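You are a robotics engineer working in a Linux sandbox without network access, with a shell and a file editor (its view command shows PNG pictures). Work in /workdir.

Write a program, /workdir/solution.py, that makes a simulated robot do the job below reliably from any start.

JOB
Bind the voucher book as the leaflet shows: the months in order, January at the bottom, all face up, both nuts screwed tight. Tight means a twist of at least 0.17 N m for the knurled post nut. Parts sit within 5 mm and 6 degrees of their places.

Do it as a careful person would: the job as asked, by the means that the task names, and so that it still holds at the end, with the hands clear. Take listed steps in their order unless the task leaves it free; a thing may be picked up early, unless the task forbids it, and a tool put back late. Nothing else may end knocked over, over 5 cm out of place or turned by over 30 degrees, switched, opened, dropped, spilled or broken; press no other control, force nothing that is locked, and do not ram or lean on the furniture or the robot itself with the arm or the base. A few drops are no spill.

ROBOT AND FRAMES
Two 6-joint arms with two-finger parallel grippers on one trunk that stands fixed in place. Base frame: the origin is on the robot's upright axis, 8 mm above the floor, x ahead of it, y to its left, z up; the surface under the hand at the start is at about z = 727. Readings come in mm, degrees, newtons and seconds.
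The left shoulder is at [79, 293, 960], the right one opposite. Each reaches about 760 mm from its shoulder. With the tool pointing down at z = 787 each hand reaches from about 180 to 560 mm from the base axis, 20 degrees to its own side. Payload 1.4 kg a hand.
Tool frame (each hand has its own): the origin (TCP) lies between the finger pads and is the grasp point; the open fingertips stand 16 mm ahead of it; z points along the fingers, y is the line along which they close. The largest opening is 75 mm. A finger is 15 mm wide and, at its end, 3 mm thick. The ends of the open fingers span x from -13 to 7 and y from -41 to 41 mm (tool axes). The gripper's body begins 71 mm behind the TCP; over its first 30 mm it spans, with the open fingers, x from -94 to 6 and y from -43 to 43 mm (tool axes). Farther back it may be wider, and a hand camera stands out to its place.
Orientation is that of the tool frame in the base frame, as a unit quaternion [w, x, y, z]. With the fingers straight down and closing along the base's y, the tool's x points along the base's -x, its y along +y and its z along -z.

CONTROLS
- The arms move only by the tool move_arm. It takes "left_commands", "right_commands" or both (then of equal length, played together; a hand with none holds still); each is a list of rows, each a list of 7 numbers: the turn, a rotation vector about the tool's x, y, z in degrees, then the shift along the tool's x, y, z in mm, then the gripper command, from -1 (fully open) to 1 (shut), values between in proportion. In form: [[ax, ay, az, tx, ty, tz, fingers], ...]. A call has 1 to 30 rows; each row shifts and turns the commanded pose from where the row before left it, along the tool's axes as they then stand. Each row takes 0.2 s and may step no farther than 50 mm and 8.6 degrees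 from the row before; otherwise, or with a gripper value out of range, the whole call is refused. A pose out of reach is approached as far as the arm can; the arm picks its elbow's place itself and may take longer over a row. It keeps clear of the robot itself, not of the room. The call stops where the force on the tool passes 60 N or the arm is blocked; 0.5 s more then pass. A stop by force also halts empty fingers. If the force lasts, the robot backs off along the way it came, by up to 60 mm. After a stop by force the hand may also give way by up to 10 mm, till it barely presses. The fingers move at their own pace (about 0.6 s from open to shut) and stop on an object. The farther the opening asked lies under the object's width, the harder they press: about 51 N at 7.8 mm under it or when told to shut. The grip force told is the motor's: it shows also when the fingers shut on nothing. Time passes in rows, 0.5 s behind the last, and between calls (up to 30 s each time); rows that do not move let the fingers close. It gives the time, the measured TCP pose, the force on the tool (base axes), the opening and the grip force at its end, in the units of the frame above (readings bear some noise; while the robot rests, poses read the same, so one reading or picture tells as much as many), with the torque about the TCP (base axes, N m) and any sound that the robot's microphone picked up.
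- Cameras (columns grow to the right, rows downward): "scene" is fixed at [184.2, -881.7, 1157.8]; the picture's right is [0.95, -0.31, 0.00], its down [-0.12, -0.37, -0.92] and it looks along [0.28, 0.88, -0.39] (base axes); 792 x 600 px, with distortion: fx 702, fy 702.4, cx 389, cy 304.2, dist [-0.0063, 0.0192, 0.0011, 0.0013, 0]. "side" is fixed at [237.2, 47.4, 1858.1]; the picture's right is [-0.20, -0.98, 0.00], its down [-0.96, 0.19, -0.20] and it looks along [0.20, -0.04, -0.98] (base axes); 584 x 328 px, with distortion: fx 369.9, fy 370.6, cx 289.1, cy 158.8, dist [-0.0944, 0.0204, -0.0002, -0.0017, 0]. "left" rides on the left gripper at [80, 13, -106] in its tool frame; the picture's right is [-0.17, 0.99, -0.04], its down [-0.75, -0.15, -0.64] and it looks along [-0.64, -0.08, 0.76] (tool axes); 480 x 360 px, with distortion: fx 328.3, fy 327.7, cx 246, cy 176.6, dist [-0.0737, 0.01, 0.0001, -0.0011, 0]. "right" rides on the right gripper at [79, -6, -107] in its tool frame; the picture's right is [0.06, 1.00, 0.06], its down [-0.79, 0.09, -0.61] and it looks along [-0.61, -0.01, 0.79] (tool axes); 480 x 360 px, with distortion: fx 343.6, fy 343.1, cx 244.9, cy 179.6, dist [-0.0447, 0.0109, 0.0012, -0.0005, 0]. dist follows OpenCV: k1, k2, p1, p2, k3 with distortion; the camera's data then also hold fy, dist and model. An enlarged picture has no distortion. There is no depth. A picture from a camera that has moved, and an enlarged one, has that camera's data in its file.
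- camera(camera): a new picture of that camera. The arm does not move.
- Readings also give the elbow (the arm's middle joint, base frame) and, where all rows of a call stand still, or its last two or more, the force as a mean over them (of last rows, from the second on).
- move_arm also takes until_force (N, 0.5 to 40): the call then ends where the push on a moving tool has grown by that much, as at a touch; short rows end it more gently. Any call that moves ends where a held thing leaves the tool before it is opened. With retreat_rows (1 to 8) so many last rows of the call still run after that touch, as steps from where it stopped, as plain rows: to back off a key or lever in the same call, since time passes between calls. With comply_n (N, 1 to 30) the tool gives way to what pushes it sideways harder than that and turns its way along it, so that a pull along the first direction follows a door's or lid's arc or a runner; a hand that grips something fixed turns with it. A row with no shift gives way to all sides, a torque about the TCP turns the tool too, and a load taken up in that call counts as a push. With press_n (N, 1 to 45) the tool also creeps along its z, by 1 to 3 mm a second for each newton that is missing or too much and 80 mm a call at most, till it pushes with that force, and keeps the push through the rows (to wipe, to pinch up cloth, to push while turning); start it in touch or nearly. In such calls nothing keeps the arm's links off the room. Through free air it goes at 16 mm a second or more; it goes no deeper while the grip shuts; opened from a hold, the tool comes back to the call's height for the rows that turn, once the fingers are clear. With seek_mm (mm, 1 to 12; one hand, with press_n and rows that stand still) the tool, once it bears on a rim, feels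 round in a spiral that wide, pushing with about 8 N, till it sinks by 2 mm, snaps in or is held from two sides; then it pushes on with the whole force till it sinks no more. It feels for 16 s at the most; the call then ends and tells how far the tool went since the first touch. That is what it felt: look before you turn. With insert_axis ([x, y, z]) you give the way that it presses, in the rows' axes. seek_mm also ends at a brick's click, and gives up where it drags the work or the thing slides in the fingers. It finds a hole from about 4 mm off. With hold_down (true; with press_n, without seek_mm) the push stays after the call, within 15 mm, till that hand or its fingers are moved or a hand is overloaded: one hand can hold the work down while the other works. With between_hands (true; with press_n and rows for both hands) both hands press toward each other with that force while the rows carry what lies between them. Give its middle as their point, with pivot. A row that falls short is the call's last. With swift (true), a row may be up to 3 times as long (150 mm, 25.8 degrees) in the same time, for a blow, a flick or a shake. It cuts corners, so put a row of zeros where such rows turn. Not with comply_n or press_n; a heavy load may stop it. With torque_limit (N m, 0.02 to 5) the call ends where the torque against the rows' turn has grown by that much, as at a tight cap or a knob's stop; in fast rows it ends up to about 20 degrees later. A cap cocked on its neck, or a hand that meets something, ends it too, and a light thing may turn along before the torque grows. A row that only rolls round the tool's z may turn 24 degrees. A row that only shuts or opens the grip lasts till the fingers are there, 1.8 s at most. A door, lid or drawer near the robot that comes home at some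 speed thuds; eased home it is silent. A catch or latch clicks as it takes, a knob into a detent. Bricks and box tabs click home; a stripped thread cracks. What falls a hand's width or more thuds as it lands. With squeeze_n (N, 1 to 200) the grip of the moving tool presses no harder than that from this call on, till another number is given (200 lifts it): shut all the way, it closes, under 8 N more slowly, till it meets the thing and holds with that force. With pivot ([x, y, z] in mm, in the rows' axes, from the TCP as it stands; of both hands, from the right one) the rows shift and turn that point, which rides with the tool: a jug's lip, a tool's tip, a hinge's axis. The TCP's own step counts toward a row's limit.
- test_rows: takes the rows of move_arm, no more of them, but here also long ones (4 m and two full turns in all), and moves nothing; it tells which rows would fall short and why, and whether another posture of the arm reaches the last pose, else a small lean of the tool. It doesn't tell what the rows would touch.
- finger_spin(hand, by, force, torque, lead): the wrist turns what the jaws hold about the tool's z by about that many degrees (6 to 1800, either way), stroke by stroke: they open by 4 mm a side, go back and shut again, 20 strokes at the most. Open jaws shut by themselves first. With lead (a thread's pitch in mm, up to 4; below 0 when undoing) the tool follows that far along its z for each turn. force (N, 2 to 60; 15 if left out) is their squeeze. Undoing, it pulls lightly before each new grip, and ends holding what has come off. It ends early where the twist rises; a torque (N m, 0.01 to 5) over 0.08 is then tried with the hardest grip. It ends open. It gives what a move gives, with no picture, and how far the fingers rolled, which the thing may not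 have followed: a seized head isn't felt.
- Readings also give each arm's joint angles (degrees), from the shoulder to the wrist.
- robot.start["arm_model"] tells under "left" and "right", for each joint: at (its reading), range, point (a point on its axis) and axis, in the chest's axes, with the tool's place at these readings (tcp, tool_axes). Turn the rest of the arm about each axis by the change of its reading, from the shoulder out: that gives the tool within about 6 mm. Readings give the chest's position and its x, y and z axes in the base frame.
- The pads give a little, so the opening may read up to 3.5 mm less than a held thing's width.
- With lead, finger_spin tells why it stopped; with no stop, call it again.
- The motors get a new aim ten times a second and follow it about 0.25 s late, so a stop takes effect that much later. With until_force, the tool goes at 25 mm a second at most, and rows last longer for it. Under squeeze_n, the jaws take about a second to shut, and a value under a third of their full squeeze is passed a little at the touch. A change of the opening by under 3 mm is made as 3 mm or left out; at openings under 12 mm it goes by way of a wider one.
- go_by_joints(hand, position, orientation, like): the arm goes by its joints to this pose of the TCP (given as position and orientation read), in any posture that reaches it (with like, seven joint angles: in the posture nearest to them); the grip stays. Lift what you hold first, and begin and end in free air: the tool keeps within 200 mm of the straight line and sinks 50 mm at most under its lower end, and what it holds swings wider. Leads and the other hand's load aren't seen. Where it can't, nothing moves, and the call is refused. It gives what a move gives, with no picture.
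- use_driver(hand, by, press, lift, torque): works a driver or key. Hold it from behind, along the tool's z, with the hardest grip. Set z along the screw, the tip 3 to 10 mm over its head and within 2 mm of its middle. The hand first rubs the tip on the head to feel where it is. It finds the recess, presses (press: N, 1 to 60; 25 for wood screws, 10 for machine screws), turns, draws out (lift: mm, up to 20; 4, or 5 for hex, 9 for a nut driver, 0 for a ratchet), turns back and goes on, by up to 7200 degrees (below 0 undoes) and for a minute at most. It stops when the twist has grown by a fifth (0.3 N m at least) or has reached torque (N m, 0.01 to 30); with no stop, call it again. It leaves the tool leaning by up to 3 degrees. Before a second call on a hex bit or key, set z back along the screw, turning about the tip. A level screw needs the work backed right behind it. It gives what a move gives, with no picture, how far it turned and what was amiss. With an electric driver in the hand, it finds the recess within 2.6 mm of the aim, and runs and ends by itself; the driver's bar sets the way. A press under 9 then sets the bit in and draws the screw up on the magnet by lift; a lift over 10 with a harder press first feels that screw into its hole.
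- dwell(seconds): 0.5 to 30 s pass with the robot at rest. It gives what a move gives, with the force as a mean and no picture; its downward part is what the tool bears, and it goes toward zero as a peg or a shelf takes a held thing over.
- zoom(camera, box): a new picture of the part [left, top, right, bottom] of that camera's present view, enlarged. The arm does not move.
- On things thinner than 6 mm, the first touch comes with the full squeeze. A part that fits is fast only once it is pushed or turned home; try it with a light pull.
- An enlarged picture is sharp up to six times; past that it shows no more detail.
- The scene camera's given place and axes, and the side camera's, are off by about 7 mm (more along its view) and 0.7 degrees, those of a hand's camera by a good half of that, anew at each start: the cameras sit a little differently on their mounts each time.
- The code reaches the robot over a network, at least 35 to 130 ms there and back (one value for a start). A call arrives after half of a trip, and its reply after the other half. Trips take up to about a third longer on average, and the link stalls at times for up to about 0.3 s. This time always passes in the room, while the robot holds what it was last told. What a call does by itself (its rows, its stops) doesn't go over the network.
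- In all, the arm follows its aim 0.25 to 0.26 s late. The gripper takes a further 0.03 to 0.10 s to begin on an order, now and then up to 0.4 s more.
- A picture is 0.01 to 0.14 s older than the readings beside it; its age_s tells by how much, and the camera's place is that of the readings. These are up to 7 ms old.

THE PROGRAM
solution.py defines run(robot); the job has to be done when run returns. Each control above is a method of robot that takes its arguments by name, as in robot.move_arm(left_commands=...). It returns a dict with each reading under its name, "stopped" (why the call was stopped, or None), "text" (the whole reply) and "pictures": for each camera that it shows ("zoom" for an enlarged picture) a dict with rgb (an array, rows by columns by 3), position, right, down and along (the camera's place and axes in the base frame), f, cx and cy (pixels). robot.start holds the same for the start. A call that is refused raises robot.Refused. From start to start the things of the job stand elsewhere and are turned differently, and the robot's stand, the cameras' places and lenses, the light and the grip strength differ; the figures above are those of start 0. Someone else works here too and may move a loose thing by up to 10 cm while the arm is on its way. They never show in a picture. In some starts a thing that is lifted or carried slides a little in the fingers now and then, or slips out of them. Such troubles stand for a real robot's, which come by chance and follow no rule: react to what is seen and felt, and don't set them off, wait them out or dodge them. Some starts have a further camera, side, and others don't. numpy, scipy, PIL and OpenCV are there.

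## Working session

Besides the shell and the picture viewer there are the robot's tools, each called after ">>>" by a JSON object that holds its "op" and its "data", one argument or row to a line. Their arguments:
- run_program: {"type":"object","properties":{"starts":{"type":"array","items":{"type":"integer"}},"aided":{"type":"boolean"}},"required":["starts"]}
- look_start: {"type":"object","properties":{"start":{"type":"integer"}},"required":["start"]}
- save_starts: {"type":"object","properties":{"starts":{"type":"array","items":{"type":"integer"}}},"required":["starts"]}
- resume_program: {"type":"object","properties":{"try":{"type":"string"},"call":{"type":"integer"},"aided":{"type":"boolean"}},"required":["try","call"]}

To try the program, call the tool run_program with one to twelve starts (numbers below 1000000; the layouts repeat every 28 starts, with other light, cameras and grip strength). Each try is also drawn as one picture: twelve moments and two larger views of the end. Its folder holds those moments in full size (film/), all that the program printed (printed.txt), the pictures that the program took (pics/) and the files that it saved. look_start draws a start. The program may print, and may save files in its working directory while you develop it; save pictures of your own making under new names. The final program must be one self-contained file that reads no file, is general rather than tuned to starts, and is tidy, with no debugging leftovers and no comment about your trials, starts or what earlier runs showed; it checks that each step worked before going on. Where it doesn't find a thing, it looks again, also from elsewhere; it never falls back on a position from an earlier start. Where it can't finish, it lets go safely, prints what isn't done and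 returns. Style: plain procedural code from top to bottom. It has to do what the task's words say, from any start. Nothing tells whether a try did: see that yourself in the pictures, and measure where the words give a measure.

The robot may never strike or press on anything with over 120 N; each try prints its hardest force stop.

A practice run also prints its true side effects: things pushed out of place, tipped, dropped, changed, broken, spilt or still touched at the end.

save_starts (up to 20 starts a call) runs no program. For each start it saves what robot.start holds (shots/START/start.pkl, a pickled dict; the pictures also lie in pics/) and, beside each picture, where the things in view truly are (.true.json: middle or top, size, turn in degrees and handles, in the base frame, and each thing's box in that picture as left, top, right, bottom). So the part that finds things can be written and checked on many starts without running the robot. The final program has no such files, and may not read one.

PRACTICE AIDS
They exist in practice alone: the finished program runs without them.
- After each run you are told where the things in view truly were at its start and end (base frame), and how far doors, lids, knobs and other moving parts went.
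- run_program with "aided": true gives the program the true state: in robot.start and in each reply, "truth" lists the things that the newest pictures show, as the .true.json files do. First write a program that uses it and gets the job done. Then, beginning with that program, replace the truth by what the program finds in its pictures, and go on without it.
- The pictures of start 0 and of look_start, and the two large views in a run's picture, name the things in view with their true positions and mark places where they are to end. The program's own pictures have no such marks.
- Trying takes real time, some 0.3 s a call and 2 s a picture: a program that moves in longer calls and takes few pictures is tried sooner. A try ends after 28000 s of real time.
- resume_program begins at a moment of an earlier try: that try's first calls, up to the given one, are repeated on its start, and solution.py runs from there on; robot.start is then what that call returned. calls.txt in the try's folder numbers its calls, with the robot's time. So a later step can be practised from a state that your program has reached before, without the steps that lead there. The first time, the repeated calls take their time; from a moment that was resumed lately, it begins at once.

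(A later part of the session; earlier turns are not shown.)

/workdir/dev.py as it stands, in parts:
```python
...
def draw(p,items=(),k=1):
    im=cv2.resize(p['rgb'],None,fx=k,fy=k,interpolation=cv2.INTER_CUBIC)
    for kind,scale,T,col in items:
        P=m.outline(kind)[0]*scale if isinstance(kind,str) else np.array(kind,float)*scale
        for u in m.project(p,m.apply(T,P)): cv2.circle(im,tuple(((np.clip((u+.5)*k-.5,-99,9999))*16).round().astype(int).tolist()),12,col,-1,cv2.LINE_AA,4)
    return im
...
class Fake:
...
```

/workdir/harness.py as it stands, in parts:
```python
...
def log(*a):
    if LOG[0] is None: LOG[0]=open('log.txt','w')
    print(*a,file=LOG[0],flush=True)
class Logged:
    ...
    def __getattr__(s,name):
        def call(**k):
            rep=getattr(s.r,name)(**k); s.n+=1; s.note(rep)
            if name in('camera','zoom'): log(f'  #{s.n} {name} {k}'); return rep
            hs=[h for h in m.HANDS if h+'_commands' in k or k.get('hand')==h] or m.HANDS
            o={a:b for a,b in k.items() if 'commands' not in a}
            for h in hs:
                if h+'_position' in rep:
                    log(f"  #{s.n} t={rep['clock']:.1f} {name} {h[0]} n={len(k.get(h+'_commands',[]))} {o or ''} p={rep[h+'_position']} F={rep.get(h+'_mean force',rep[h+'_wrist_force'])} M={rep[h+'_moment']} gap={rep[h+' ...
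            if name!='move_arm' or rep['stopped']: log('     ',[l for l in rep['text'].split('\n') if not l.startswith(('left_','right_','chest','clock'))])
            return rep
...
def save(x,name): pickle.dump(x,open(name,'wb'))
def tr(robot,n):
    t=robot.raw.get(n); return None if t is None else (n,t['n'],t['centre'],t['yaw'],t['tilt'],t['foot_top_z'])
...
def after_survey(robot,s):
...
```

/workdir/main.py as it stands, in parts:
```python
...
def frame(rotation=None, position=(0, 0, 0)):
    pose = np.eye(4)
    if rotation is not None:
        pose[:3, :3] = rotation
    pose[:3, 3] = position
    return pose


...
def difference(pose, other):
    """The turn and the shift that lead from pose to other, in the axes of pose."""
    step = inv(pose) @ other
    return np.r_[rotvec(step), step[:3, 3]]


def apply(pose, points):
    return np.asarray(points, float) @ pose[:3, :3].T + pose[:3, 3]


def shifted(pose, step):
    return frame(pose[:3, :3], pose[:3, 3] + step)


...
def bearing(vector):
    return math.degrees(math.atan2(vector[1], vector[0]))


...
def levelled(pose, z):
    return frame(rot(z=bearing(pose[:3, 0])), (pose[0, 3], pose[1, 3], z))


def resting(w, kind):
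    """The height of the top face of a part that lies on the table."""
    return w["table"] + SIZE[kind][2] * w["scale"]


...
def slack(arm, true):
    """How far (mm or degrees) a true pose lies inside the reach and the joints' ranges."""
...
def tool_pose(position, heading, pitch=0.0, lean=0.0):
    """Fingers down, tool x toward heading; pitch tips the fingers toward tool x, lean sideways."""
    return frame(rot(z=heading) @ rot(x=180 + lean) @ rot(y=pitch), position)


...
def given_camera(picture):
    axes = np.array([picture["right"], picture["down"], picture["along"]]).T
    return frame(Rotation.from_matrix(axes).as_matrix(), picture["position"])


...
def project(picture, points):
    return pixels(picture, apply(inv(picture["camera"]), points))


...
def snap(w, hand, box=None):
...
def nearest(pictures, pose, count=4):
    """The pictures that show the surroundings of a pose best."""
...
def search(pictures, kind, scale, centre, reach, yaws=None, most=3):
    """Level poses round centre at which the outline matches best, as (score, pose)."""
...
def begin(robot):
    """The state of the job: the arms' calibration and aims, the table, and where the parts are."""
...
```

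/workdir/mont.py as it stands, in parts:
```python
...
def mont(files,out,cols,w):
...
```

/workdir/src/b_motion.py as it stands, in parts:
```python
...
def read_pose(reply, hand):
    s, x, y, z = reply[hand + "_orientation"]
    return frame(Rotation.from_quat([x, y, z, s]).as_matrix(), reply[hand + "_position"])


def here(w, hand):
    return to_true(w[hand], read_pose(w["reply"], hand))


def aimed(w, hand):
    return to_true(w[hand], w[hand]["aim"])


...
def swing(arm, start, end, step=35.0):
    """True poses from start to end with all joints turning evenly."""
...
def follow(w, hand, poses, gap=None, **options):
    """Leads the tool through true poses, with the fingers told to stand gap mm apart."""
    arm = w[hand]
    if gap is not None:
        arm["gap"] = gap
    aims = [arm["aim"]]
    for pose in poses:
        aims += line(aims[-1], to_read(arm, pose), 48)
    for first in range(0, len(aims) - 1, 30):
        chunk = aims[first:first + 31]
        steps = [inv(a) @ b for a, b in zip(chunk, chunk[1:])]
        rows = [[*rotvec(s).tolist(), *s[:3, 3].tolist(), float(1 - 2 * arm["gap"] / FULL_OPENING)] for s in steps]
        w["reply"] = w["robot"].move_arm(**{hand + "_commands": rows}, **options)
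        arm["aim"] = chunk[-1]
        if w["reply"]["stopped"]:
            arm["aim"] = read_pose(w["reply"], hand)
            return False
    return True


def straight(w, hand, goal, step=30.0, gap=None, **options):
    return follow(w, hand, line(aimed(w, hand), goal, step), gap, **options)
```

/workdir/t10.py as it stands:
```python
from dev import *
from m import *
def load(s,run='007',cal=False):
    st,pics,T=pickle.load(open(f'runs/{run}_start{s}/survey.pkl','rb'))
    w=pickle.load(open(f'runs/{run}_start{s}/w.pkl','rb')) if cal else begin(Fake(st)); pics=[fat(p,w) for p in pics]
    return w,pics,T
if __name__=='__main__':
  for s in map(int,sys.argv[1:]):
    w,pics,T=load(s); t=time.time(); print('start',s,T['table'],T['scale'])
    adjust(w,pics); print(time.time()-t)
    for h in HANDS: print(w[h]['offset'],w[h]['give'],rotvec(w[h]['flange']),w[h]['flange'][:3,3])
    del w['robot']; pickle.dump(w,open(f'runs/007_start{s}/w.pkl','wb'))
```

```bash
cd /workdir && d=$(ls -d runs/* | tail -1); grep ^R $d/log.txt | sed 's/  */ /g'; tail -6 $d/log.txt | cut -c1-400
```

```text
R [0. 0. 0.] [1.45 6.57 1.08] [ 0.59 -0.86 -1.06] [ 0.88 0.36 -0.08 0.83 0.47 2.27] [0.6, -0.2, 1.6]
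R [1. 0. 0.] [ 2.64 6.11 -0.2 ] [ 0.67 -0.78 -1.08] [ 0.82 0.09 -0.18 0.75 0.52 2.23] [-1.6, 1.8, -0.2]
R [2. 0. 0.] [ 2.64 6.09 -0.2 ] [ 0.59 -0.7 -1.09] [0.78 0.22 0.04 0.67 0.41 2.18] [-2.4, 1.2, 0.2]
R [3. 0. 0.] [ 4.11 6.42 -0.63] [ 0.59 -0.82 -0.9 ] [0.81 0.26 0.23 0.35 0.5 2.02] [-2.2, 1.3, -0.1]
R [2. 0. 0.] [ 3.75 5.92 -0.34] [ 0.57 -0.84 -0.98] [ 0.8 0.13 -0.04 0.48 0.48 2.1 ] [-0.7, 0.4, -0.3]
R [1. 0. 0.] [ 2.85 5.82 -0.51] [ 0.67 -0.78 -1.08] [ 0.79 0. -0.23 0.7 0.52 2.2 ] [1.5, -0.7, -0.2]
R [0. 0. 0.] [ 1.14 5.92 -1.55] [ 0.77 -0.53 -1.05] [ 0.76 -0.12 -0.21 0.79 0.52 2.13] [0.1, 0.2, -0.8]
R [-1. -0. -0.] [ 1.23 5.92 -1.55] [ 0.77 -0.53 -1.05] [ 0.84 -0.31 -0.48 0.91 0.5 2.22] [1.3, 0.0, -0.9]
R [0. 0. 0.] [ 1.24 5.91 -1.05] [ 0.75 -0.55 -1.13] [ 0.78 -0.1 -0.31 0.92 0.48 2.24] [0.0, 0.1, -0.4]
R [0. 0. 0.] [ 1.24 5.91 -1.05] [ 0.75 -0.55 -1.13] [ 0.78 -0.1 -0.31 0.92 0.48 2.24] [0.6, 0.3, -1.1]
R [0. 1. 0.] [ 1.24 5.91 -1.05] [ 0.75 -0.55 -1.13] [ 0.63 -0.18 -0.41 0.89 0.51 2.08] [0.8, -0.1, -1.0]
R [0. 2. 0.] [ 2.55 7.38 -1.23] [ 0.74 -0.5 -0.98] [ 0.79 -0.35 -0.61 0.95 0.49 2.07] [0.1, 0.3, -0.2]
R [0. 3. 0.] [ 2.51 8.26 -1.35] [ 0.68 -0.53 -0.72] [ 0.75 -0.24 -0.38 0.64 0.51 1.74] [1.2, -1.3, 0.4]
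R [0. 2. 0.] [ 2.42 8.07 -1.25] [ 0.68 -0.53 -0.72] [ 0.86 -0.16 -0.28 0.68 0.49 1.86] [1.3, -0.6, -0.2]
R [0. 1. 0.] [ 1.3 6.59 -1.34] [ 0.77 -0.53 -1.05] [ 0.72 -0.15 -0.31 0.84 0.52 2.09] [3.0, -1.6, -0.7]
R [0. 0. 0.] [2.81 5.04 0.04] [ 0.58 -0.85 -0.98] [ 0.75 -0.07 -0.43 0.65 0.5 2.05] [-2.0, 1.5, 0.3]
R [-0. -1. -0.] [2.71 5.04 0.04] [ 0.58 -0.85 -0.98] [ 0.89 0.02 -0.3 0.67 0.47 2.19] [-0.8, 0.6, 0.9]
R [0. 0. 0.] [ 3.17 5.63 -0.25] [ 0.6 -0.83 -0.9 ] [ 0.85 -0.1 -0.41 0.64 0.5 2.07] [0.1, -0.2, -0.3]
R [0. 0. 0.] [ 3.17 5.63 -0.25] [ 0.6 -0.83 -0.9 ] [ 0.85 -0.1 -0.41 0.64 0.5 2.07] [-0.4, 1.2, 1.2]
R [0. 0. 1.] [3.55 6.04 0.05] [ 0.67 -0.9 -0.88] [ 0.9 -0.17 -0.36 0.51 0.6 2.12] [-0.7, -0.4, -1.0]
R [0. 0. 2.] [3. 5.32 0.75] [ 0.6 -0.86 -1.06] [ 0.81 -0.26 -0.37 0.46 0.49 2.2 ] [0.9, -1.3, -0.7]
R [0. 0. 3.] [2.31 5.5 1.84] [ 0.6 -0.86 -1.06] [ 0.79 -0.11 -0.18 0.41 0.5 2.17] [-0.5, 0.0, -1.2]
R [0. 0. 2.] [2.88 6. 1.54] [ 0.59 -0.83 -0.9 ] [ 0.89 -0.05 -0.28 0.57 0.49 2.1 ] [-1.0, -0.4, -1.2]
R [0. 0. 1.] [1.75 6.38 0.79] [ 0.59 -0.67 -0.93] [ 0.89 0.1 -0.14 0.73 0.41 2.12] [0.6, -1.3, 0.5]
R [0. 0. 0.] [1.36 6.01 0.21] [ 0.77 -0.69 -1.02] [ 0.75 0.15 -0.27 0.97 0.59 2.11] [1.1, -0.4, 0.5]
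R [-0. -0. -1.] [ 1.86 5.8 -0.5 ] [ 0.59 -0.71 -1.09] [ 0.83 0.07 -0.37 0.95 0.41 2.23] [0.2, 0.7, 1.4]
R [0. 0. 0.] [ 1.77 5.7 -0.2 ] [ 0.59 -0.71 -1.09] [ 0.81 -0. -0.29 0.78 0.41 2.21] [-0.2, 0.3, -0.8]
R [-25 0 0] [-6.75 7.18 -0.61] [ 0.69 -0.47 -0.99] [ 2.42 -2.84 -4.27 2.77 0.03 3.78] [2.3, -1.2, -1.0]
R [0 0 0] [20.72 6.86 1.74] [ 0.46 -0.95 -0.69] [ 2.27 -2.71 -4.73 2.64 0.18 3.33] [-3.1, 0.3, 0.6]
R [ 0 0 -10] [20.14 7.13 -8.51] [ 0.64 -0.62 -0.69] [ 2.26 -2.74 -4.93 3.19 0.19 3.32] [0.7, 0.4, 1.3]
R [ 0 0 -20] [ 19.38 7.68 -18.63] [ 0.54 -0.68 -0.59] [ 2.3 -2.42 -4.46 2.91 0.15 3.24] [-0.1, -0.1, 0.5]
R [ 0 0 -40] [ 19.38 8.09 -37.82] [ 0.54 -0.51 -0.62] [ 2.39 -2.23 -4.63 3.47 0.05 3.35] [-0.8, 0.5, 2.3]
R [ 0 0 -80] [ 18.7 7.38 -80.7 ] [ 0.55 -0.7 -0.75] [ 2.22 -2.18 -4.25 2.95 0.15 3.33] [-0.4, -0.1, 2.4]
R [ 0 0 -110] [ 18.69 7.15 -110.28] [ 0.56 -0.69 -0.75] [ 2.19 -1.87 -4.28 3.29 0.15 3.29] [-0.1, 0.6, 2.6]
R [ 0 0 10] [22.08 9.53 7.45] [ 0.56 -0.51 -0.98] [ 2.88 -2.59 -5.55 4.39 0.2 4.31] [-0.7, 0.5, 0.8]
R [0 0 6] [21.99 8.87 4.01] [ 0.56 -0.32 -0.86] [ 2.75 -2.4 -5.63 4.73 0.2 4.03] [-2.3, 0.3, 3.7]
R [0 0 4] [21.06 7.94 3.73] [ 0.25 -0.2 -1.04] [ 2.69 -2.08 -5.59 5.11 -0.15 4.13] [-1.3, 2.7, 5.1]
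R [0 0 2] [20.87 7.89 3.44] [-0.01 -0.1 -0.97] [ 2.8 -1.74 -5.53 5.44 -0.43 4.14] [-0.6, 3.6, 7.1]
R [0 0 0] [20.79 7.88 2.85] [-0.52 0.55 -1.03] [ 3.09 -1.79 -6.05 6.58 -1.09 4.46] [-0.9, 7.6, 11.5]
R [ 0 0 -2] [20.32 7.39 2.46] [-0.61 0.64 -0.97] [ 3.02 -1.38 -5.94 6.88 -1.19 4.3 ] [1.7, 10.3, 16.2]
R [ 0 0 -4] [20.23 7.67 1.71] [-1.14 0.8 -0.99] [ 3.33 -1.3 -5.99 7.2 -1.77 4.61] [0.7, 14.1, 21.0]
R [ 0 0 -6] [20.03 7.73 1.35] [-1.3 0.96 -1.02] [ 3.42 -0.98 -6.05 7.76 -1.97 4.74] [0.4, 17.2, 26.1]
R [ 0 0 -8] [19.96 7.66 0.67] [-1.72 1.06 -0.95] [ 3.59 -0.81 -5.99 7.93 -2.41 4.81] [-4.0, 21.7, 29.5]
R [ 0 0 -4] [20.16 7.27 1.98] [-1.29 0.61 -1.11] [ 3.3 -1.27 -5.87 6.93 -1.89 4.7 ] [2.9, 13.8, 18.3]
R [0 0 0] [20.54 7.27 3.22] [-0.72 0.13 -1.43] [ 3.04 -1.73 -5.86 6.16 -1.24 4.83] [2.5, 8.5, 10.0]
R [0 0 4] [20.34 6.65 4.42] [ 0.08 -0.29 -1.43] [ 2.51 -2. -5.58 5.14 -0.32 4.34] [1.5, 1.1, -1.2]
R [ 0 0 20] [22.19 6.17 19.55] [-0.1 -0.78 -1.4 ] [ 2.52 -2.65 -5.59 3.96 -0.38 4.31] [1.2, 0.9, -1.7]
R [ 0 0 -15] [21.03 7.19 4.81] [-0.19 -0.35 -1.33] [0. 0. 0. 0. 0. 0.] [1.4, 1.1, -1.0]
  #122 t=151.0 move_arm l n=1 {'until_force': 5} p=[340.9, 112.9, 750.5] F=[1.4, 1.1, -1.0] M=[-0.06, 0.01, -0.03] gap=74.9 grip=0.1 stopped in row 1 (left hand): the force on the tool changed by as much as was asked; the commanded pose now lies on the row's line, as far along as the tool got {"left joints allow a turn about the tool's z of": [230.0, -10.0], 'stopped in row 1 (left hand)': "the fo
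      ["left joints allow a turn about the tool's z of: [230.0, -10.0]", "stopped in row 1 (left hand): the force on the tool changed by as much as was asked; the commanded pose now lies on the row's line, as far along as the tool got"]
R [  0   0 -15] [21.03  7.19  4.81] [-0.19 -0.35 -1.33] [0. 0. 0. 0. 0. 0.] [1.4, 1.1, -1.0]
  #123 t=152.1 move_arm l n=2  p=[341.0, 113.1, 750.4] F=[1.25, 0.32, -1.13] M=[0.0, 0.05, -0.01] gap=74.9 grip=0.0  {"left joints allow a turn about the tool's z of": [230.0, -10.0]}
  #124 t=153.1 move_arm l n=2  p=[341.0, 113.1, 750.4] F=[1.38, 0.49, -1.24] M=[-0.02, 0.02, -0.03] gap=74.9 grip=0.1  {"left joints allow a turn about the tool's z of": [230.0, -10.0]}
  #125 t=154.0 move_arm l n=1  p=[342.1, 121.9, 768.8] F=[1.6, -2.0, -3.2] M=[-0.01, -0.05, 0.03] gap=74.9 grip=0.0  {"left joints allow a turn about the tool's z of": [230.0, -10.0]}
```

```bash
cd /workdir && grep -E "#(73|100) " runs/008_start0/log.txt | cut -c1-900; cat > t15.py <<'E'
from t10 import *
w=begin(Fake(pickle.load(open('shots/0/start.pkl','rb'))))
def G(flip,pitch,off): return frame(rot(z=180*flip))@tool_pose((off,0,8),0,pitch)
for pitch,off in ((25,-25),(18,-25),(30,-25)):
  print('pitch',pitch)
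  for x in range(340,540,20):
    o=[]
    for y,yaw in ((0,-90),(40,-90),(40,-100),(80,-105),(120,-110),(160,-115)):
        B=frame(rot(z=yaw),(x,y,735+14))
        o.append('%4d%4d n%4d'%(*[min(slack(w[h],shifted(B@G(f,pitch,off),u*UP)) for u in (0,135)) for h,f in(('left',0),('right',1))],min(max(min(slack(w[h],tool_pose(apply(B,(s*40,18,120)),bearing(w[h]['base']-B[:3,3])+r)) for r in(-90,0,90)) for h in HANDS) for s in(-1,1))))
    print(x,' |'.join(o))
E
python3 t15.py
```

```text
  #73 t=105.2 move_arm l n=16  p=[374.9, 13.0, 887.1] F=[0.4, 0.1, 1.1] M=[0.0, 0.01, -0.05] gap=74.9 grip=0.1  {'left hand out of reach, approached as far as the arm can': 'row 15 (row 15: joint 6 at its end (1 is at the shoulder); short by 6.0 mm and 1.0 degrees)', "left joints allow a turn about the tool's z of": [240.0, 0.0]}
  #100 t=128.3 move_arm l n=1  p=[375.2, 12.2, 885.8] F=[-0.2, 0.3, -0.8] M=[0.02, 0.0, -0.03] gap=74.9 grip=0.1  {"left joints allow a turn about the tool's z of": [240.0, 0.0]}
pitch 25
340   -6  -6 n  21 |   0 -12 n  16 |  12 -25 n  17 |  25 -36 n  22 |  30 -46 n  26 |  25 -55 n  27
360   -4  -4 n  18 |   1 -10 n  12 |  13 -23 n  14 |  26 -34 n  20 |  29 -44 n  24 |  23 -53 n  27
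380   -3  -3 n  15 |   3  -8 n   7 |  15 -21 n  10 |  27 -32 n  16 |  26 -42 n  22 |  20 -51 n  25
400   -1  -1 n  11 |   4  -7 n   0 |  16 -19 n   4 |  28 -30 n  13 |  24 -40 n  19 |  18 -49 n  22
420    0   0 n   4 |   5  -5 n -13 |  17 -17 n  -6 |  27 -28 n   7 |  21 -38 n  15 |  15 -48 n  19
440    0   0 n  -6 |   6  -4 n -28 |  18 -16 n -22 |  24 -27 n  -1 |  18 -37 n  10 |  11 -46 n  15
460    2   2 n -23 |   7  -2 n -44 |  19 -15 n -37 |  21 -25 n -15 |  14 -35 n   3 |   7 -44 n   9
480    3   3 n -39 |   8  -1 n -60 |  19 -13 n -53 |  16 -24 n -32 |   9 -34 n -10 |   2 -43 n   0
500    4   4 n -56 |   9   0 n -76 |  18 -12 n -69 |  11 -22 n -48 |   3 -32 n -27 |  -6 -41 n -17
520    4   4 n -73 |   9   0 n -92 |  12 -11 n -85 |   4 -21 n -65 | -10 -31 n -44 | -14 -40 n -35
pitch 18
340   -7  -7 n  21 |  -1 -13 n  16 |  10 -25 n  17 |  22 -36 n  22 |  31 -46 n  26 |  26 -55 n  27
360   -5  -5 n  18 |   0 -11 n  12 |  11 -23 n  14 |  23 -34 n  20 |  29 -44 n  24 |  25 -53 n  27
380   -4  -4 n  15 |   1  -9 n   7 |  13 -21 n  10 |  24 -32 n  16 |  27 -42 n  22 |  23 -51 n  25
400   -2  -2 n  11 |   2  -7 n   0 |  14 -19 n   4 |  25 -30 n  13 |  25 -40 n  19 |  20 -49 n  22
420   -1  -1 n   4 |   4  -6 n -13 |  15 -18 n  -6 |  26 -28 n   7 |  22 -38 n  15 |  18 -47 n  19
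440    0   0 n  -6 |   5  -5 n -28 |  16 -16 n -22 |  23 -27 n  -1 |  19 -36 n  10 |  14 -46 n  15
460    0   0 n -23 |   6  -3 n -44 |  17 -15 n -37 |  20 -25 n -15 |  15 -35 n   3 |  11 -44 n   9
480    2   2 n -39 |   6  -2 n -60 |  18 -14 n -53 |  16 -24 n -32 |  11 -33 n -10 |   6 -43 n   0
500    3   3 n -56 |   7  -1 n -76 |  15 -12 n -69 |  11 -22 n -48 |   5 -32 n -27 |   0 -41 n -17
520    3   3 n -73 |   8   0 n -92 |   8 -11 n -85 |   3 -21 n -65 |  -4 -31 n -44 |  -7 -40 n -35
pitch 30
340   -5  -5 n  21 |   1 -12 n  16 |  14 -25 n  17 |  27 -36 n  22 |  30 -46 n  26 |  23 -55 n  27
360   -4  -4 n  18 |   2 -10 n  12 |  15 -23 n  14 |  28 -34 n  20 |  28 -44 n  24 |  21 -53 n  27
380   -2  -2 n  15 |   4  -8 n   7 |  16 -21 n  10 |  29 -32 n  16 |  26 -42 n  22 |  18 -51 n  25
400   -1  -1 n  11 |   5  -6 n   0 |  17 -19 n   4 |  30 -30 n  13 |  23 -40 n  19 |  16 -50 n  22
420    0   0 n   4 |   6  -5 n -13 |  18 -17 n  -6 |  28 -28 n   7 |  20 -39 n  15 |  12 -48 n  19
440    1   1 n  -6 |   7  -3 n -28 |  19 -16 n -22 |  24 -27 n  -1 |  17 -37 n  10 |   9 -46 n  15
460    2   2 n -23 |   8  -2 n -44 |  20 -15 n -37 |  21 -25 n -15 |  13 -35 n   3 |   4 -45 n   9
480    3   3 n -39 |   9  -1 n -60 |  21 -13 n -53 |  17 -24 n -32 |   8 -34 n -10 |  -1 -43 n   0
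500    4   4 n -56 |   9   0 n -76 |  20 -12 n -69 |  11 -23 n -48 |   1 -33 n -27 | -12 -42 n -17
520    5   5 n -73 |  10   0 n -92 |  14 -11 n -85 |   4 -22 n -65 |  -4 -31 n -44 | -19 -40 n -35
```

```bash
cd /workdir && python3 - <<'E'
s=open('src/b_motion.py').read()
s=s.replace('''        if w["reply"]["stopped"]:
''','''        if w["reply"]["stopped"] or "out of reach" in w["reply"]["text"]:
''')
s+='''
def trim(w, hand, share=0.6):
    """Takes over a share of how far the free tool rests from its aim, so that the next move makes up for it."""
    arm = w[hand]
    off = share * difference(arm["aim"], read_pose(w["reply"], hand))
    arm["aim"] = arm["aim"] @ frame(rot(*off[:3]), off[3:])


'''
open('src/b_motion.py','w').write(s)
E
cat > solution.py <<'E'
import sys; sys.path.insert(0,'/workdir')
from harness import *
from m import *
def run(robot):
    w,pics,T=after_survey(robot,0);h='left';a=w[h];R=w['robot'];sc=w['scale'];shots=[]
    def find(n,kind='bundle'):
        P=search(pics,kind,sc,np.r_[T[n][:2,3],resting(w,kind)],40,np.arange(-15,16,3)+bearing(T[n][:3,0]))[0][1]
        return fit(nearest([p for p in pics if p['hand']==h],P),kind,sc,P,.3,1)['pose']
    def go(P,gap=None): log('slack',slack(a,P));follow(w,h,swing(a,aimed(w,h),P)+[P],gap);trim(w,h)
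    def look(n,P,kind='bundle'):
        p=snap(w,h);r=fit([p],kind,sc,P,2,4);r=fit([p],kind,sc,r['pose'],2,4);shots.append(draw(p,[(kind,sc,r['pose'],(255,0,0))]))
        log('LOOK',n,round(r['score'],2),round(r['seen'],2),difference(P,r['pose']),tr(R,n));return r['pose']
    for n,lean,way,press in (('November',35,(-10,90,0),2),('August',38,(5,-20,0),4),('February',52,(-150,15,0),3)):
        B=find(n);az=bearing(B[:3,3]-a['base']);tip=frame(None,(-1,0,-16))
        P=tool_pose(B[:3,3]-rot(z=az)@(12,0,0),az-90,0,lean)@tip
        go(shifted(P,60*UP-rot(z=az)@(20,0,0)),0);B=look(n,B)
        P=tool_pose(B[:3,3]-rot(z=az)@(12,0,-2.2),az-90,0,lean)@tip
        straight(w,h,shifted(P,8*UP));trim(w,h)
        straight(w,h,shifted(P,-press*UP),4);log('at',here(w,h)[:3,3]-P[:3,3])
        straight(w,h,shifted(P,way-press*UP),8);log('at',here(w,h)[:3,3]-P[:3,3])
        straight(w,h,shifted(P,way+50*UP),20);look(n,shifted(B,way))
    go(tool_pose((450,200,w['table']+200),170,-20),40)
    B=find('back','back');G=tool_pose((-40,18,85),-100,-30);P=B@G
    go(shifted(P,70*UP));B=look('back',B,'back');P=levelled(B,B[2,3])@G
    straight(w,h,P,15);follow(w,h,[P]*2,0)
    straight(w,h,shifted(P,35*UP),10);look('back',here(w,h)@inv(G),'back')
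    D=frame(rot(z=-115),(290,130,B[2,3]));log(slack(a,D@G))
    straight(w,h,shifted(D@G,35*UP),15);trim(w,h);look('back',here(w,h)@inv(G),'back')
    straight(w,h,shifted(D@G,-1*UP),6);follow(w,h,[aimed(w,h)]*2,40);straight(w,h,shifted(D@G,70*UP),15);D=look('back',D,'back')
    B=find('April');G=tool_pose((-25,0,8.4),0,25);P=B@G
    straight(w,h,shifted(aimed(w,h),30*UP));go(shifted(P,170*UP),75);straight(w,h,shifted(P,45*UP));trim(w,h);B=look('April',B);P=B@G
    straight(w,h,shifted(P,14*UP),gap=70);trim(w,h);straight(w,h,shifted(P,-1*UP),5);follow(w,h,[aimed(w,h)]*2,0)
    straight(w,h,shifted(P,160*UP),20);H=look('April',here(w,h)@inv(G));held=inv(here(w,h))@H
    for dy,z in ((-28,140),(-28,134),(-15,134),(0,134)):
        go(levelled(D,D[2,3])@frame(None,(0,dy,z))@inv(held));look('April',here(w,h)@held)
    mont(shots,'/workdir/v/a.jpg',5,400)
    w['D']=D;w['held']=held;n=R.n;del w['robot'];save(w,f'ck{n}.pkl')
E
```

```text
(no output)
```

>>> {"op": "resume_program", "data": {
  "try": "007_start0",
  "call": 72,
  "aided": true
}}

```text
start 0: the program ran to its end; ended at 174 s after 51 calls; force stops 0; side effects: book april is still touched; picture: runs/009_start0/film.png
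truly, at the start (base frame, mm): voucher book back middle [532.0, 39.0, 789.0], turned -81.0 degrees; january receipt bundle middle [549.0, -152.0, 731.0], turned -89.0 degrees; february receipt bundle middle [784.0, 309.0, 731.0], turned -117.0 degrees; march receipt bundle middle [374.0, -357.0, 731.0], turned -118.0 degrees; april receipt bundle middle [525.0, 247.0, 731.0], turned -89.0 degrees; may receipt bundle middle [635.0, -344.0, 731.0], turned -99.0 degrees; june receipt bundle middle [460.0, 419.0, 731.0], turned -87.0 degrees; july receipt bundle middle [333.0, -126.0, 731.0], turned -65.0 degrees; august receipt bundle middle [661.0, 198.0, 731.0], turned -92.0 degrees; september receipt bundle middle [392.0, 225.0, 731.0], turned -82.0 degrees; october receipt bundle middle [515.0, -381.0, 731.0], turned -122.0 degrees; november receipt bundle middle [652.0, 400.0, 731.0], turned -86.0 degrees; december receipt bundle middle [656.0, -147.0, 731.0], turned -88.0 degrees; voucher book cover middle [644.0, 3.0, 741.0], turned 98.0 degrees; clamp bar middle [711.0, 19.0, 743.0], turned -85.0 degrees; knurled post nut middle [400.0, 37.0, 734.0], turned -120.0 degrees
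truly, at the end (base frame, mm): voucher book back middle [305.0, 120.0, 789.0], turned -119.0 degrees; january receipt bundle middle [549.0, -152.0, 731.0], turned -89.0 degrees; february receipt bundle middle [777.0, 309.0, 731.0], turned -116.0 degrees; march receipt bundle middle [374.0, -357.0, 731.0], turned -118.0 degrees; april receipt bundle middle [297.0, 117.0, 880.0], turned -119.0 degrees; may receipt bundle middle [635.0, -344.0, 731.0], turned -99.0 degrees; june receipt bundle middle [460.0, 419.0, 731.0], turned -87.0 degrees; july receipt bundle middle [333.0, -126.0, 731.0], turned -65.0 degrees; august receipt bundle middle [661.0, 198.0, 731.0], turned -92.0 degrees; september receipt bundle middle [392.0, 225.0, 731.0], turned -82.0 degrees; october receipt bundle middle [515.0, -381.0, 731.0], turned -122.0 degrees; november receipt bundle middle [636.0, 403.0, 731.0], turned -119.0 degrees; december receipt bundle middle [656.0, -147.0, 731.0], turned -88.0 degrees; voucher book cover middle [644.0, 3.0, 741.0], turned 98.0 degrees; clamp bar middle [711.0, 19.0, 743.0], turned -85.0 degrees; knurled post nut middle [400.0, 37.0, 734.0], turned -120.0 degrees
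```

```bash
cd /workdir && sed -i "s/if not a.startswith(('left_','right_','chest')) and/if not a.startswith(('left_','right_','chest','left joints','right joints','stopped')) and/; s/if name!='move_arm' or rep\['stopped'\]/if name!='move_arm'/" harness.py; d=$(ls -d runs/* | tail -1); ls $d; sed 's/{"left joints.*//; s/  */ /g; s/move_arm //; s/M=\[[^]]*\]//' $d/log.txt | grep -v camera | cut -c1-250
```

```text
calls.txt
ck123.pkl
film
film.png
log.txt
pics
printed.txt
solution.py
slack 32.32795112238924
 #73 t=105.2 l n=14 p=[607.5, 402.1, 821.6] F=[-2.7, -0.8, 0.6]  gap=0.0 grip=34.3 
LOOK November 0.99 0.58 [-0.77 0.95 0.68 2.93 -0.13 -2.57] ('November', 74, [652.0, 400.0, 731.0], -86.0, 0, [727.0, 735.0])
 #75 t=106.5 l n=2 p=[629.0, 400.7, 769.3] F=[-3.4, -0.7, 2.1]  gap=0.0 grip=34.8 
 #76 t=107.8 l n=3 p=[630.9, 400.8, 759.1] F=[-3.7, -0.3, 0.9]  gap=0.0 grip=34.7 
at [ 0.6 -1.03 -1.7 ]
 #77 t=110.8 l n=12 p=[624.7, 494.1, 759.0] F=[-3.7, -2.4, 1.3]  gap=0.0 grip=33.9 
at [-7.1 89.31 -2.04]
 #78 t=112.1 l n=3 p=[621.4, 495.7, 807.4] F=[2.5, 0.8, -2.7]  gap=0.0 grip=35.0 
LOOK November 0.3 0.6 [ 2.02 -3.07 -1.75 -0.51 -1.97 2.86] ('November', 79, [652.0, 400.0, 731.0], -86.0, 0, [727.0, 735.0])
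slack 32.146362724750276
 #80 t=115.4 l n=11 p=[619.9, 208.1, 817.5] F=[2.9, -0.7, -0.8]  gap=0.0 grip=34.5 
LOOK August 1.0 0.7 [-0.3 0.16 0.19 0.34 0.27 -1.49] ('August', 81, [661.0, 198.0, 731.0], -92.0, 0, [727.0, 735.0])
 #82 t=116.6 l n=2 p=[639.7, 205.8, 771.5] F=[-4.2, 0.6, 2.4]  gap=0.0 grip=34.2 
 #83 t=118.1 l n=4 p=[640.0, 206.4, 758.4] F=[0.0, 1.1, 1.2]  gap=0.0 grip=34.8 
at [ 1.57 0.63 -2.7 ]
 #84 t=119.3 l n=3 p=[646.2, 185.1, 759.0] F=[-3.8, 1.5, 2.1]  gap=0.0 grip=34.9 
at [ 8.6 -19.81 -2.54]
 #85 t=120.5 l n=3 p=[643.7, 184.1, 811.0] F=[3.4, -0.4, -1.9]  gap=0.0 grip=34.6 
LOOK August 0.65 0.81 [-8.99 0.5 0.49 -4.89 4.73 -6.22] ('August', 86, [661.0, 198.0, 731.0], -92.0, 0, [727.0, 735.0])
slack 30.531915233072297
 #87 t=122.9 l n=6 p=[730.9, 315.2, 823.3] F=[1.0, 1.2, 1.0]  gap=0.0 grip=34.4 
LOOK February 0.99 0.68 [-0.84 -0.01 -0.58 0.37 1.31 -2.94] ('February', 88, [784.0, 309.0, 731.0], -117.0, 0, [727.0, 735.0])
 #89 t=124.1 l n=2 p=[754.0, 312.4, 770.8] F=[-5.1, -0.6, 1.9]  gap=0.0 grip=34.4 
 #90 t=125.6 l n=4 p=[752.3, 313.2, 758.3] F=[-6.4, -0.6, 3.1]  gap=0.0 grip=34.4 
at [ 0.57 1.11 -2.08]
 #91 t=130.1 l n=19 p=[603.1, 331.6, 751.5] F=[2.3, -0.4, -1.1]  gap=0.0 grip=34.1 
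at [-150.35 13.93 -3.68]
 #92 t=131.3 l n=3 p=[602.6, 333.6, 801.9] F=[2.4, -0.3, -0.7]  gap=0.0 grip=34.9 
LOOK February 0.23 0.75 [ 0.08 -0.11 -1.68 0.99 1.5 0.98] ('February', 93, [777.0, 309.0, 731.0], -116.0, 0, [727.0, 735.0])
slack 40.393441834936816
 #94 t=136.0 l n=19 p=[461.5, 182.4, 930.2] F=[2.4, -0.2, 0.1]  gap=39.9 grip=0.1 
slack 47.01762082075898
 #95 t=137.9 l n=5 p=[539.8, 78.5, 900.0] F=[-4.2, 2.1, -1.3]  gap=39.9 grip=0.0 
LOOK back 0.95 0.07 [-0.01 0.02 0.25 -3.69 -1.26 -0.06] ('back', 96, [532.0, 39.0, 789.0], -81.0, 0, [727.0, 851.0])
 #97 t=139.9 l n=5 p=[538.4, 78.9, 828.6] F=[1.4, 0.0, 0.9]  gap=39.9 grip=0.1 
 #98 t=141.3 l n=2 p=[538.4, 78.9, 827.3] F=[0.81, -0.8, 0.25]  gap=5.0 grip=50.8 
 #99 t=142.8 l n=4 p=[534.9, 80.3, 857.6] F=[-0.4, -0.1, -3.2]  gap=5.0 grip=51.1 
LOOK back 0.96 0.45 [-0.4 0.27 0.42 2.58 2.36 -0.26] ('back', 100, [528.0, 42.0, 819.0], -81.0, 1, [756.0, 882.0])
11.710024116321165
 #101 t=146.6 l n=15 p=[335.0, 144.2, 860.4] F=[2.7, -1.9, -2.1]  gap=5.0 grip=51.1 
LOOK back 0.97 0.45 [-0.35 0.36 0.37 2.63 2.5 -1.11] ('back', 102, [304.0, 121.0, 821.0], -116.0, 2, [756.0, 885.0])
 #103 t=148.8 l n=6 p=[335.8, 141.1, 828.0] F=[1.2, 2.9, 3.4]  gap=5.0 grip=51.1 
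 #104 t=150.0 l n=2 p=[335.4, 140.1, 826.8] F=[-0.7, 0.75, 1.04]  gap=39.9 grip=0.0 
 #105 t=151.7 l n=5 p=[333.6, 140.4, 895.4] F=[0.7, 0.0, -1.5]  gap=39.9 grip=0.0 
LOOK back 0.84 0.09 [-0.08 0.1 -1.86 1.7 4.66 0.08] ('back', 106, [305.0, 120.0, 789.0], -119.0, 0, [727.0, 851.0])
 #107 t=153.1 l n=1 p=[332.8, 142.3, 925.9] F=[-0.5, 0.5, -1.6]  gap=39.9 grip=0.0 
slack 14.630791175466726
 #108 t=158.0 l n=21 p=[521.2, 276.3, 919.9] F=[-6.4, -1.0, -1.7]  gap=74.9 grip=0.0 
 #109 t=159.7 l n=5 p=[524.7, 275.4, 791.4] F=[-5.0, -0.6, 0.7]  gap=74.9 grip=0.1 
LOOK April 1.0 0.83 [-0.27 0.44 -0.19 1.15 -1.21 -1.36] ('April', 110, [525.0, 247.0, 731.0], -89.0, 0, [727.0, 735.0])
 #111 t=160.9 l n=2 p=[522.7, 276.0, 762.7] F=[-3.4, -0.8, 1.4]  gap=70.0 grip=0.0 
 #112 t=162.4 l n=4 p=[523.8, 276.5, 746.4] F=[-2.5, -0.5, 2.6]  gap=70.0 grip=0.2 
 #113 t=164.4 l n=2 p=[523.0, 276.0, 745.6] F=[-1.49, 0.23, 2.04]  gap=24.4 grip=42.6 
 #114 t=166.9 l n=9 p=[522.1, 276.8, 902.7] F=[-0.6, -0.4, -2.0]  gap=23.1 grip=48.2 
LOOK April 0.33 0.45 [ 0.59 -0.67 0.93 -0.88 0.62 -2.62] ('April', 115, [531.0, 246.0, 901.0], -88.0, 1, [885.0, 918.0])
slack 31.10527263773413
 #116 t=169.9 l n=11 p=[288.3, 148.6, 885.1] F=[0.6, -0.2, -1.2]  gap=23.1 grip=48.4 
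LOOK April 0.54 0.46 [-0.3 1.67 -0.09 -0.98 -3.21 -3.17] ('April', 117, [271.0, 129.0, 885.0], -119.0, 2, [868.0, 901.0])
slack 30.413006855433906
 #118 t=171.2 l n=2 p=[289.3, 148.8, 882.3] F=[0.2, -0.3, 1.2]  gap=23.1 grip=48.1 
LOOK April 0.49 0.46 [ 0.23 -0.3 -0.02 -1.08 -4.02 -2.17] ('April', 119, [272.0, 129.0, 883.0], -119.0, 2, [866.0, 899.0])
slack 33.38340147869174
 #120 t=172.5 l n=2 p=[298.5, 143.3, 879.3] F=[-1.3, 0.0, 0.3]  gap=23.1 grip=48.4 
LOOK April 0.32 0.46 [ 0.66 0.22 -4.35 -0.78 3.44 -1.53] ('April', 121, [281.0, 124.0, 880.0], -119.0, 2, [863.0, 896.0])
slack 35.11342937781224
 #122 t=173.7 l n=2 p=[314.8, 136.8, 879.7] F=[-2.3, 0.1, 0.2]  gap=23.1 grip=48.7 
LOOK April 0.54 0.44 [ 0.42 0.36 0.07 0.83 -0.32 0.44] ('April', 123, [297.0, 117.0, 880.0], -119.0, 2, [863.0, 896.0])
```

View /workdir/v/a.jpg

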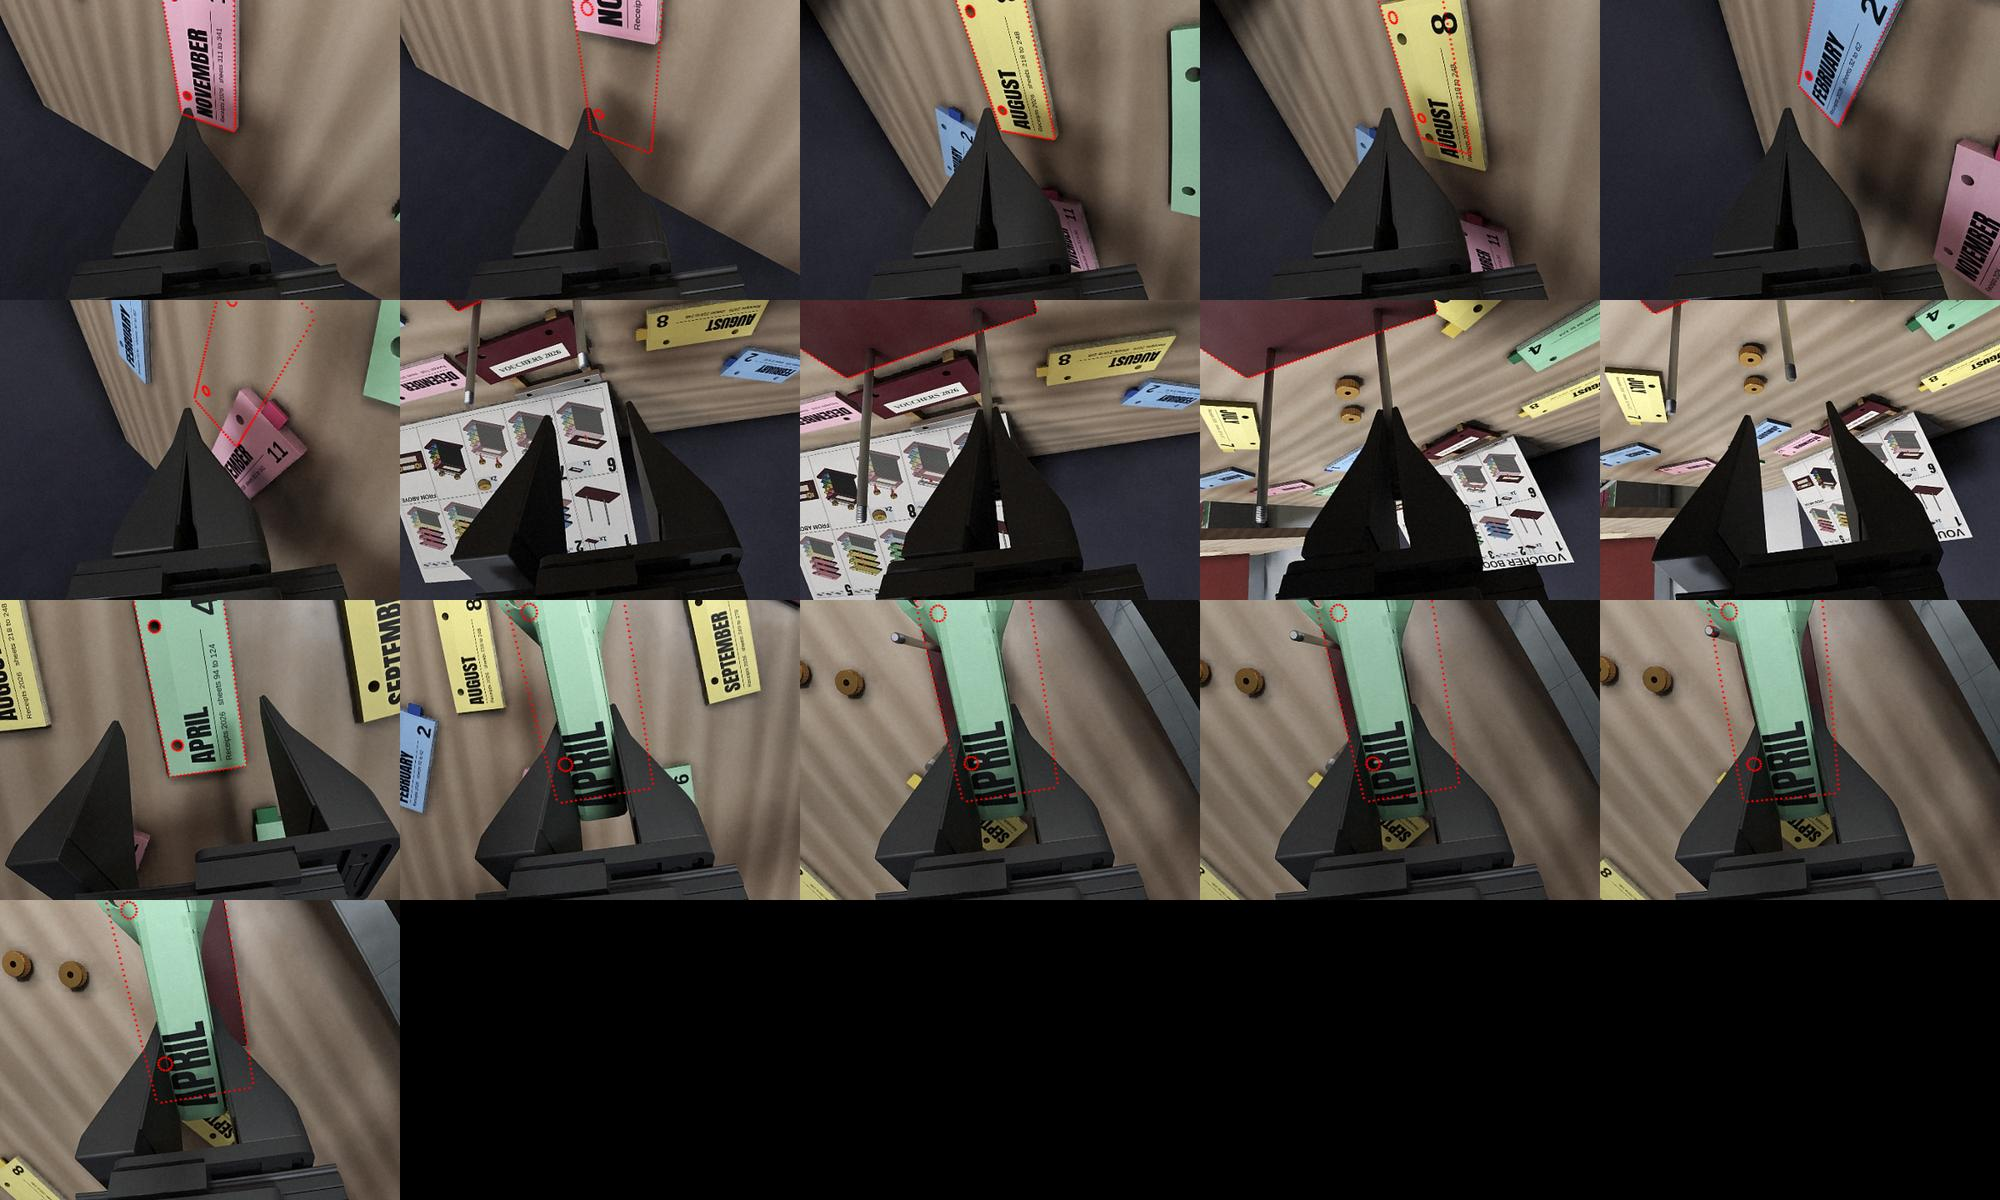

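```bash
cd /workdir && cat > solution.py <<'E'
import sys; sys.path.insert(0,'/workdir')
from harness import *
from m import *
def run(robot):
    w=pickle.load(open('/workdir/runs/009_start0/ck123.pkl','rb'));h='left';a=w[h];R=w['robot']=Logged(robot,112);w['reply']=robot.start;sc=w['scale'];shots=[]
    a['aim']=read_pose(robot.start,h);a['gap']=70
    def look(n,P,kind='bundle'):
        p=snap(w,h);r=fit([p],kind,sc,P,2,4);r=fit([p],kind,sc,r['pose'],2,4);shots.append(draw(p,[(kind,sc,r['pose'],(255,0,0))]))
        log('LOOK',n,round(r['score'],2),round(r['seen'],2),difference(P,r['pose']),tr(R,n));return r['pose']
    def side():
        p=dict(pickle.load(open('/workdir/shots/0/start.pkl','rb'))['pictures']['scene']);p['camera']=given_camera(p);u,v=project(p,here(w,h)[:3,3]+(0,-30,-10))
        shots.append(R.zoom(camera='scene',box=[int(u-66),int(v-50),int(u+66),int(v+50)])['pictures']['zoom']['rgb'])
    G=tool_pose((-25,0,8.4),0,25);P=aimed(w,h)
    for f in (1,2,4,7,12):
        follow(w,h,[P],62)
        follow(w,h,[P]*3,0,squeeze_n=f)
        straight(w,h,shifted(P,50*UP),15);look('April',here(w,h)@inv(G));side()
        straight(w,h,P,10);follow(w,h,[P]*2,70)
    mont(shots,'/workdir/v/a.jpg',4,400)
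E
```

```text
(no output)
```

>>> {"op": "resume_program", "data": {
  "try": "009_start0",
  "call": 112,
  "aided": true
}}

```text
start 0: the program ran to its end; ended at 201 s after 35 calls; force stops 0; side effects: none; picture: runs/010_start0/film.png
truly, at the start (base frame, mm): voucher book back middle [532.0, 39.0, 789.0], turned -81.0 degrees; january receipt bundle middle [549.0, -152.0, 731.0], turned -89.0 degrees; february receipt bundle middle [784.0, 309.0, 731.0], turned -117.0 degrees; march receipt bundle middle [374.0, -357.0, 731.0], turned -118.0 degrees; april receipt bundle middle [525.0, 247.0, 731.0], turned -89.0 degrees; may receipt bundle middle [635.0, -344.0, 731.0], turned -99.0 degrees; june receipt bundle middle [460.0, 419.0, 731.0], turned -87.0 degrees; july receipt bundle middle [333.0, -126.0, 731.0], turned -65.0 degrees; august receipt bundle middle [661.0, 198.0, 731.0], turned -92.0 degrees; september receipt bundle middle [392.0, 225.0, 731.0], turned -82.0 degrees; october receipt bundle middle [515.0, -381.0, 731.0], turned -122.0 degrees; november receipt bundle middle [652.0, 400.0, 731.0], turned -86.0 degrees; december receipt bundle middle [656.0, -147.0, 731.0], turned -88.0 degrees; voucher book cover middle [644.0, 3.0, 741.0], turned 98.0 degrees; clamp bar middle [711.0, 19.0, 743.0], turned -85.0 degrees; knurled post nut middle [400.0, 37.0, 734.0], turned -120.0 degrees
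truly, at the end (base frame, mm): voucher book back middle [305.0, 120.0, 789.0], turned -119.0 degrees; january receipt bundle middle [549.0, -152.0, 731.0], turned -89.0 degrees; february receipt bundle middle [777.0, 309.0, 731.0], turned -116.0 degrees; march receipt bundle middle [374.0, -357.0, 731.0], turned -118.0 degrees; april receipt bundle middle [527.0, 241.0, 731.0], turned -89.0 degrees; may receipt bundle middle [635.0, -344.0, 731.0], turned -99.0 degrees; june receipt bundle middle [460.0, 419.0, 731.0], turned -87.0 degrees; july receipt bundle middle [333.0, -126.0, 731.0], turned -65.0 degrees; august receipt bundle middle [661.0, 198.0, 731.0], turned -92.0 degrees; september receipt bundle middle [392.0, 225.0, 731.0], turned -82.0 degrees; october receipt bundle middle [515.0, -381.0, 731.0], turned -122.0 degrees; november receipt bundle middle [636.0, 403.0, 731.0], turned -119.0 degrees; december receipt bundle middle [656.0, -147.0, 731.0], turned -88.0 degrees; voucher book cover middle [644.0, 3.0, 741.0], turned 98.0 degrees; clamp bar middle [711.0, 19.0, 743.0], turned -85.0 degrees; knurled post nut middle [400.0, 37.0, 734.0], turned -120.0 degrees
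```

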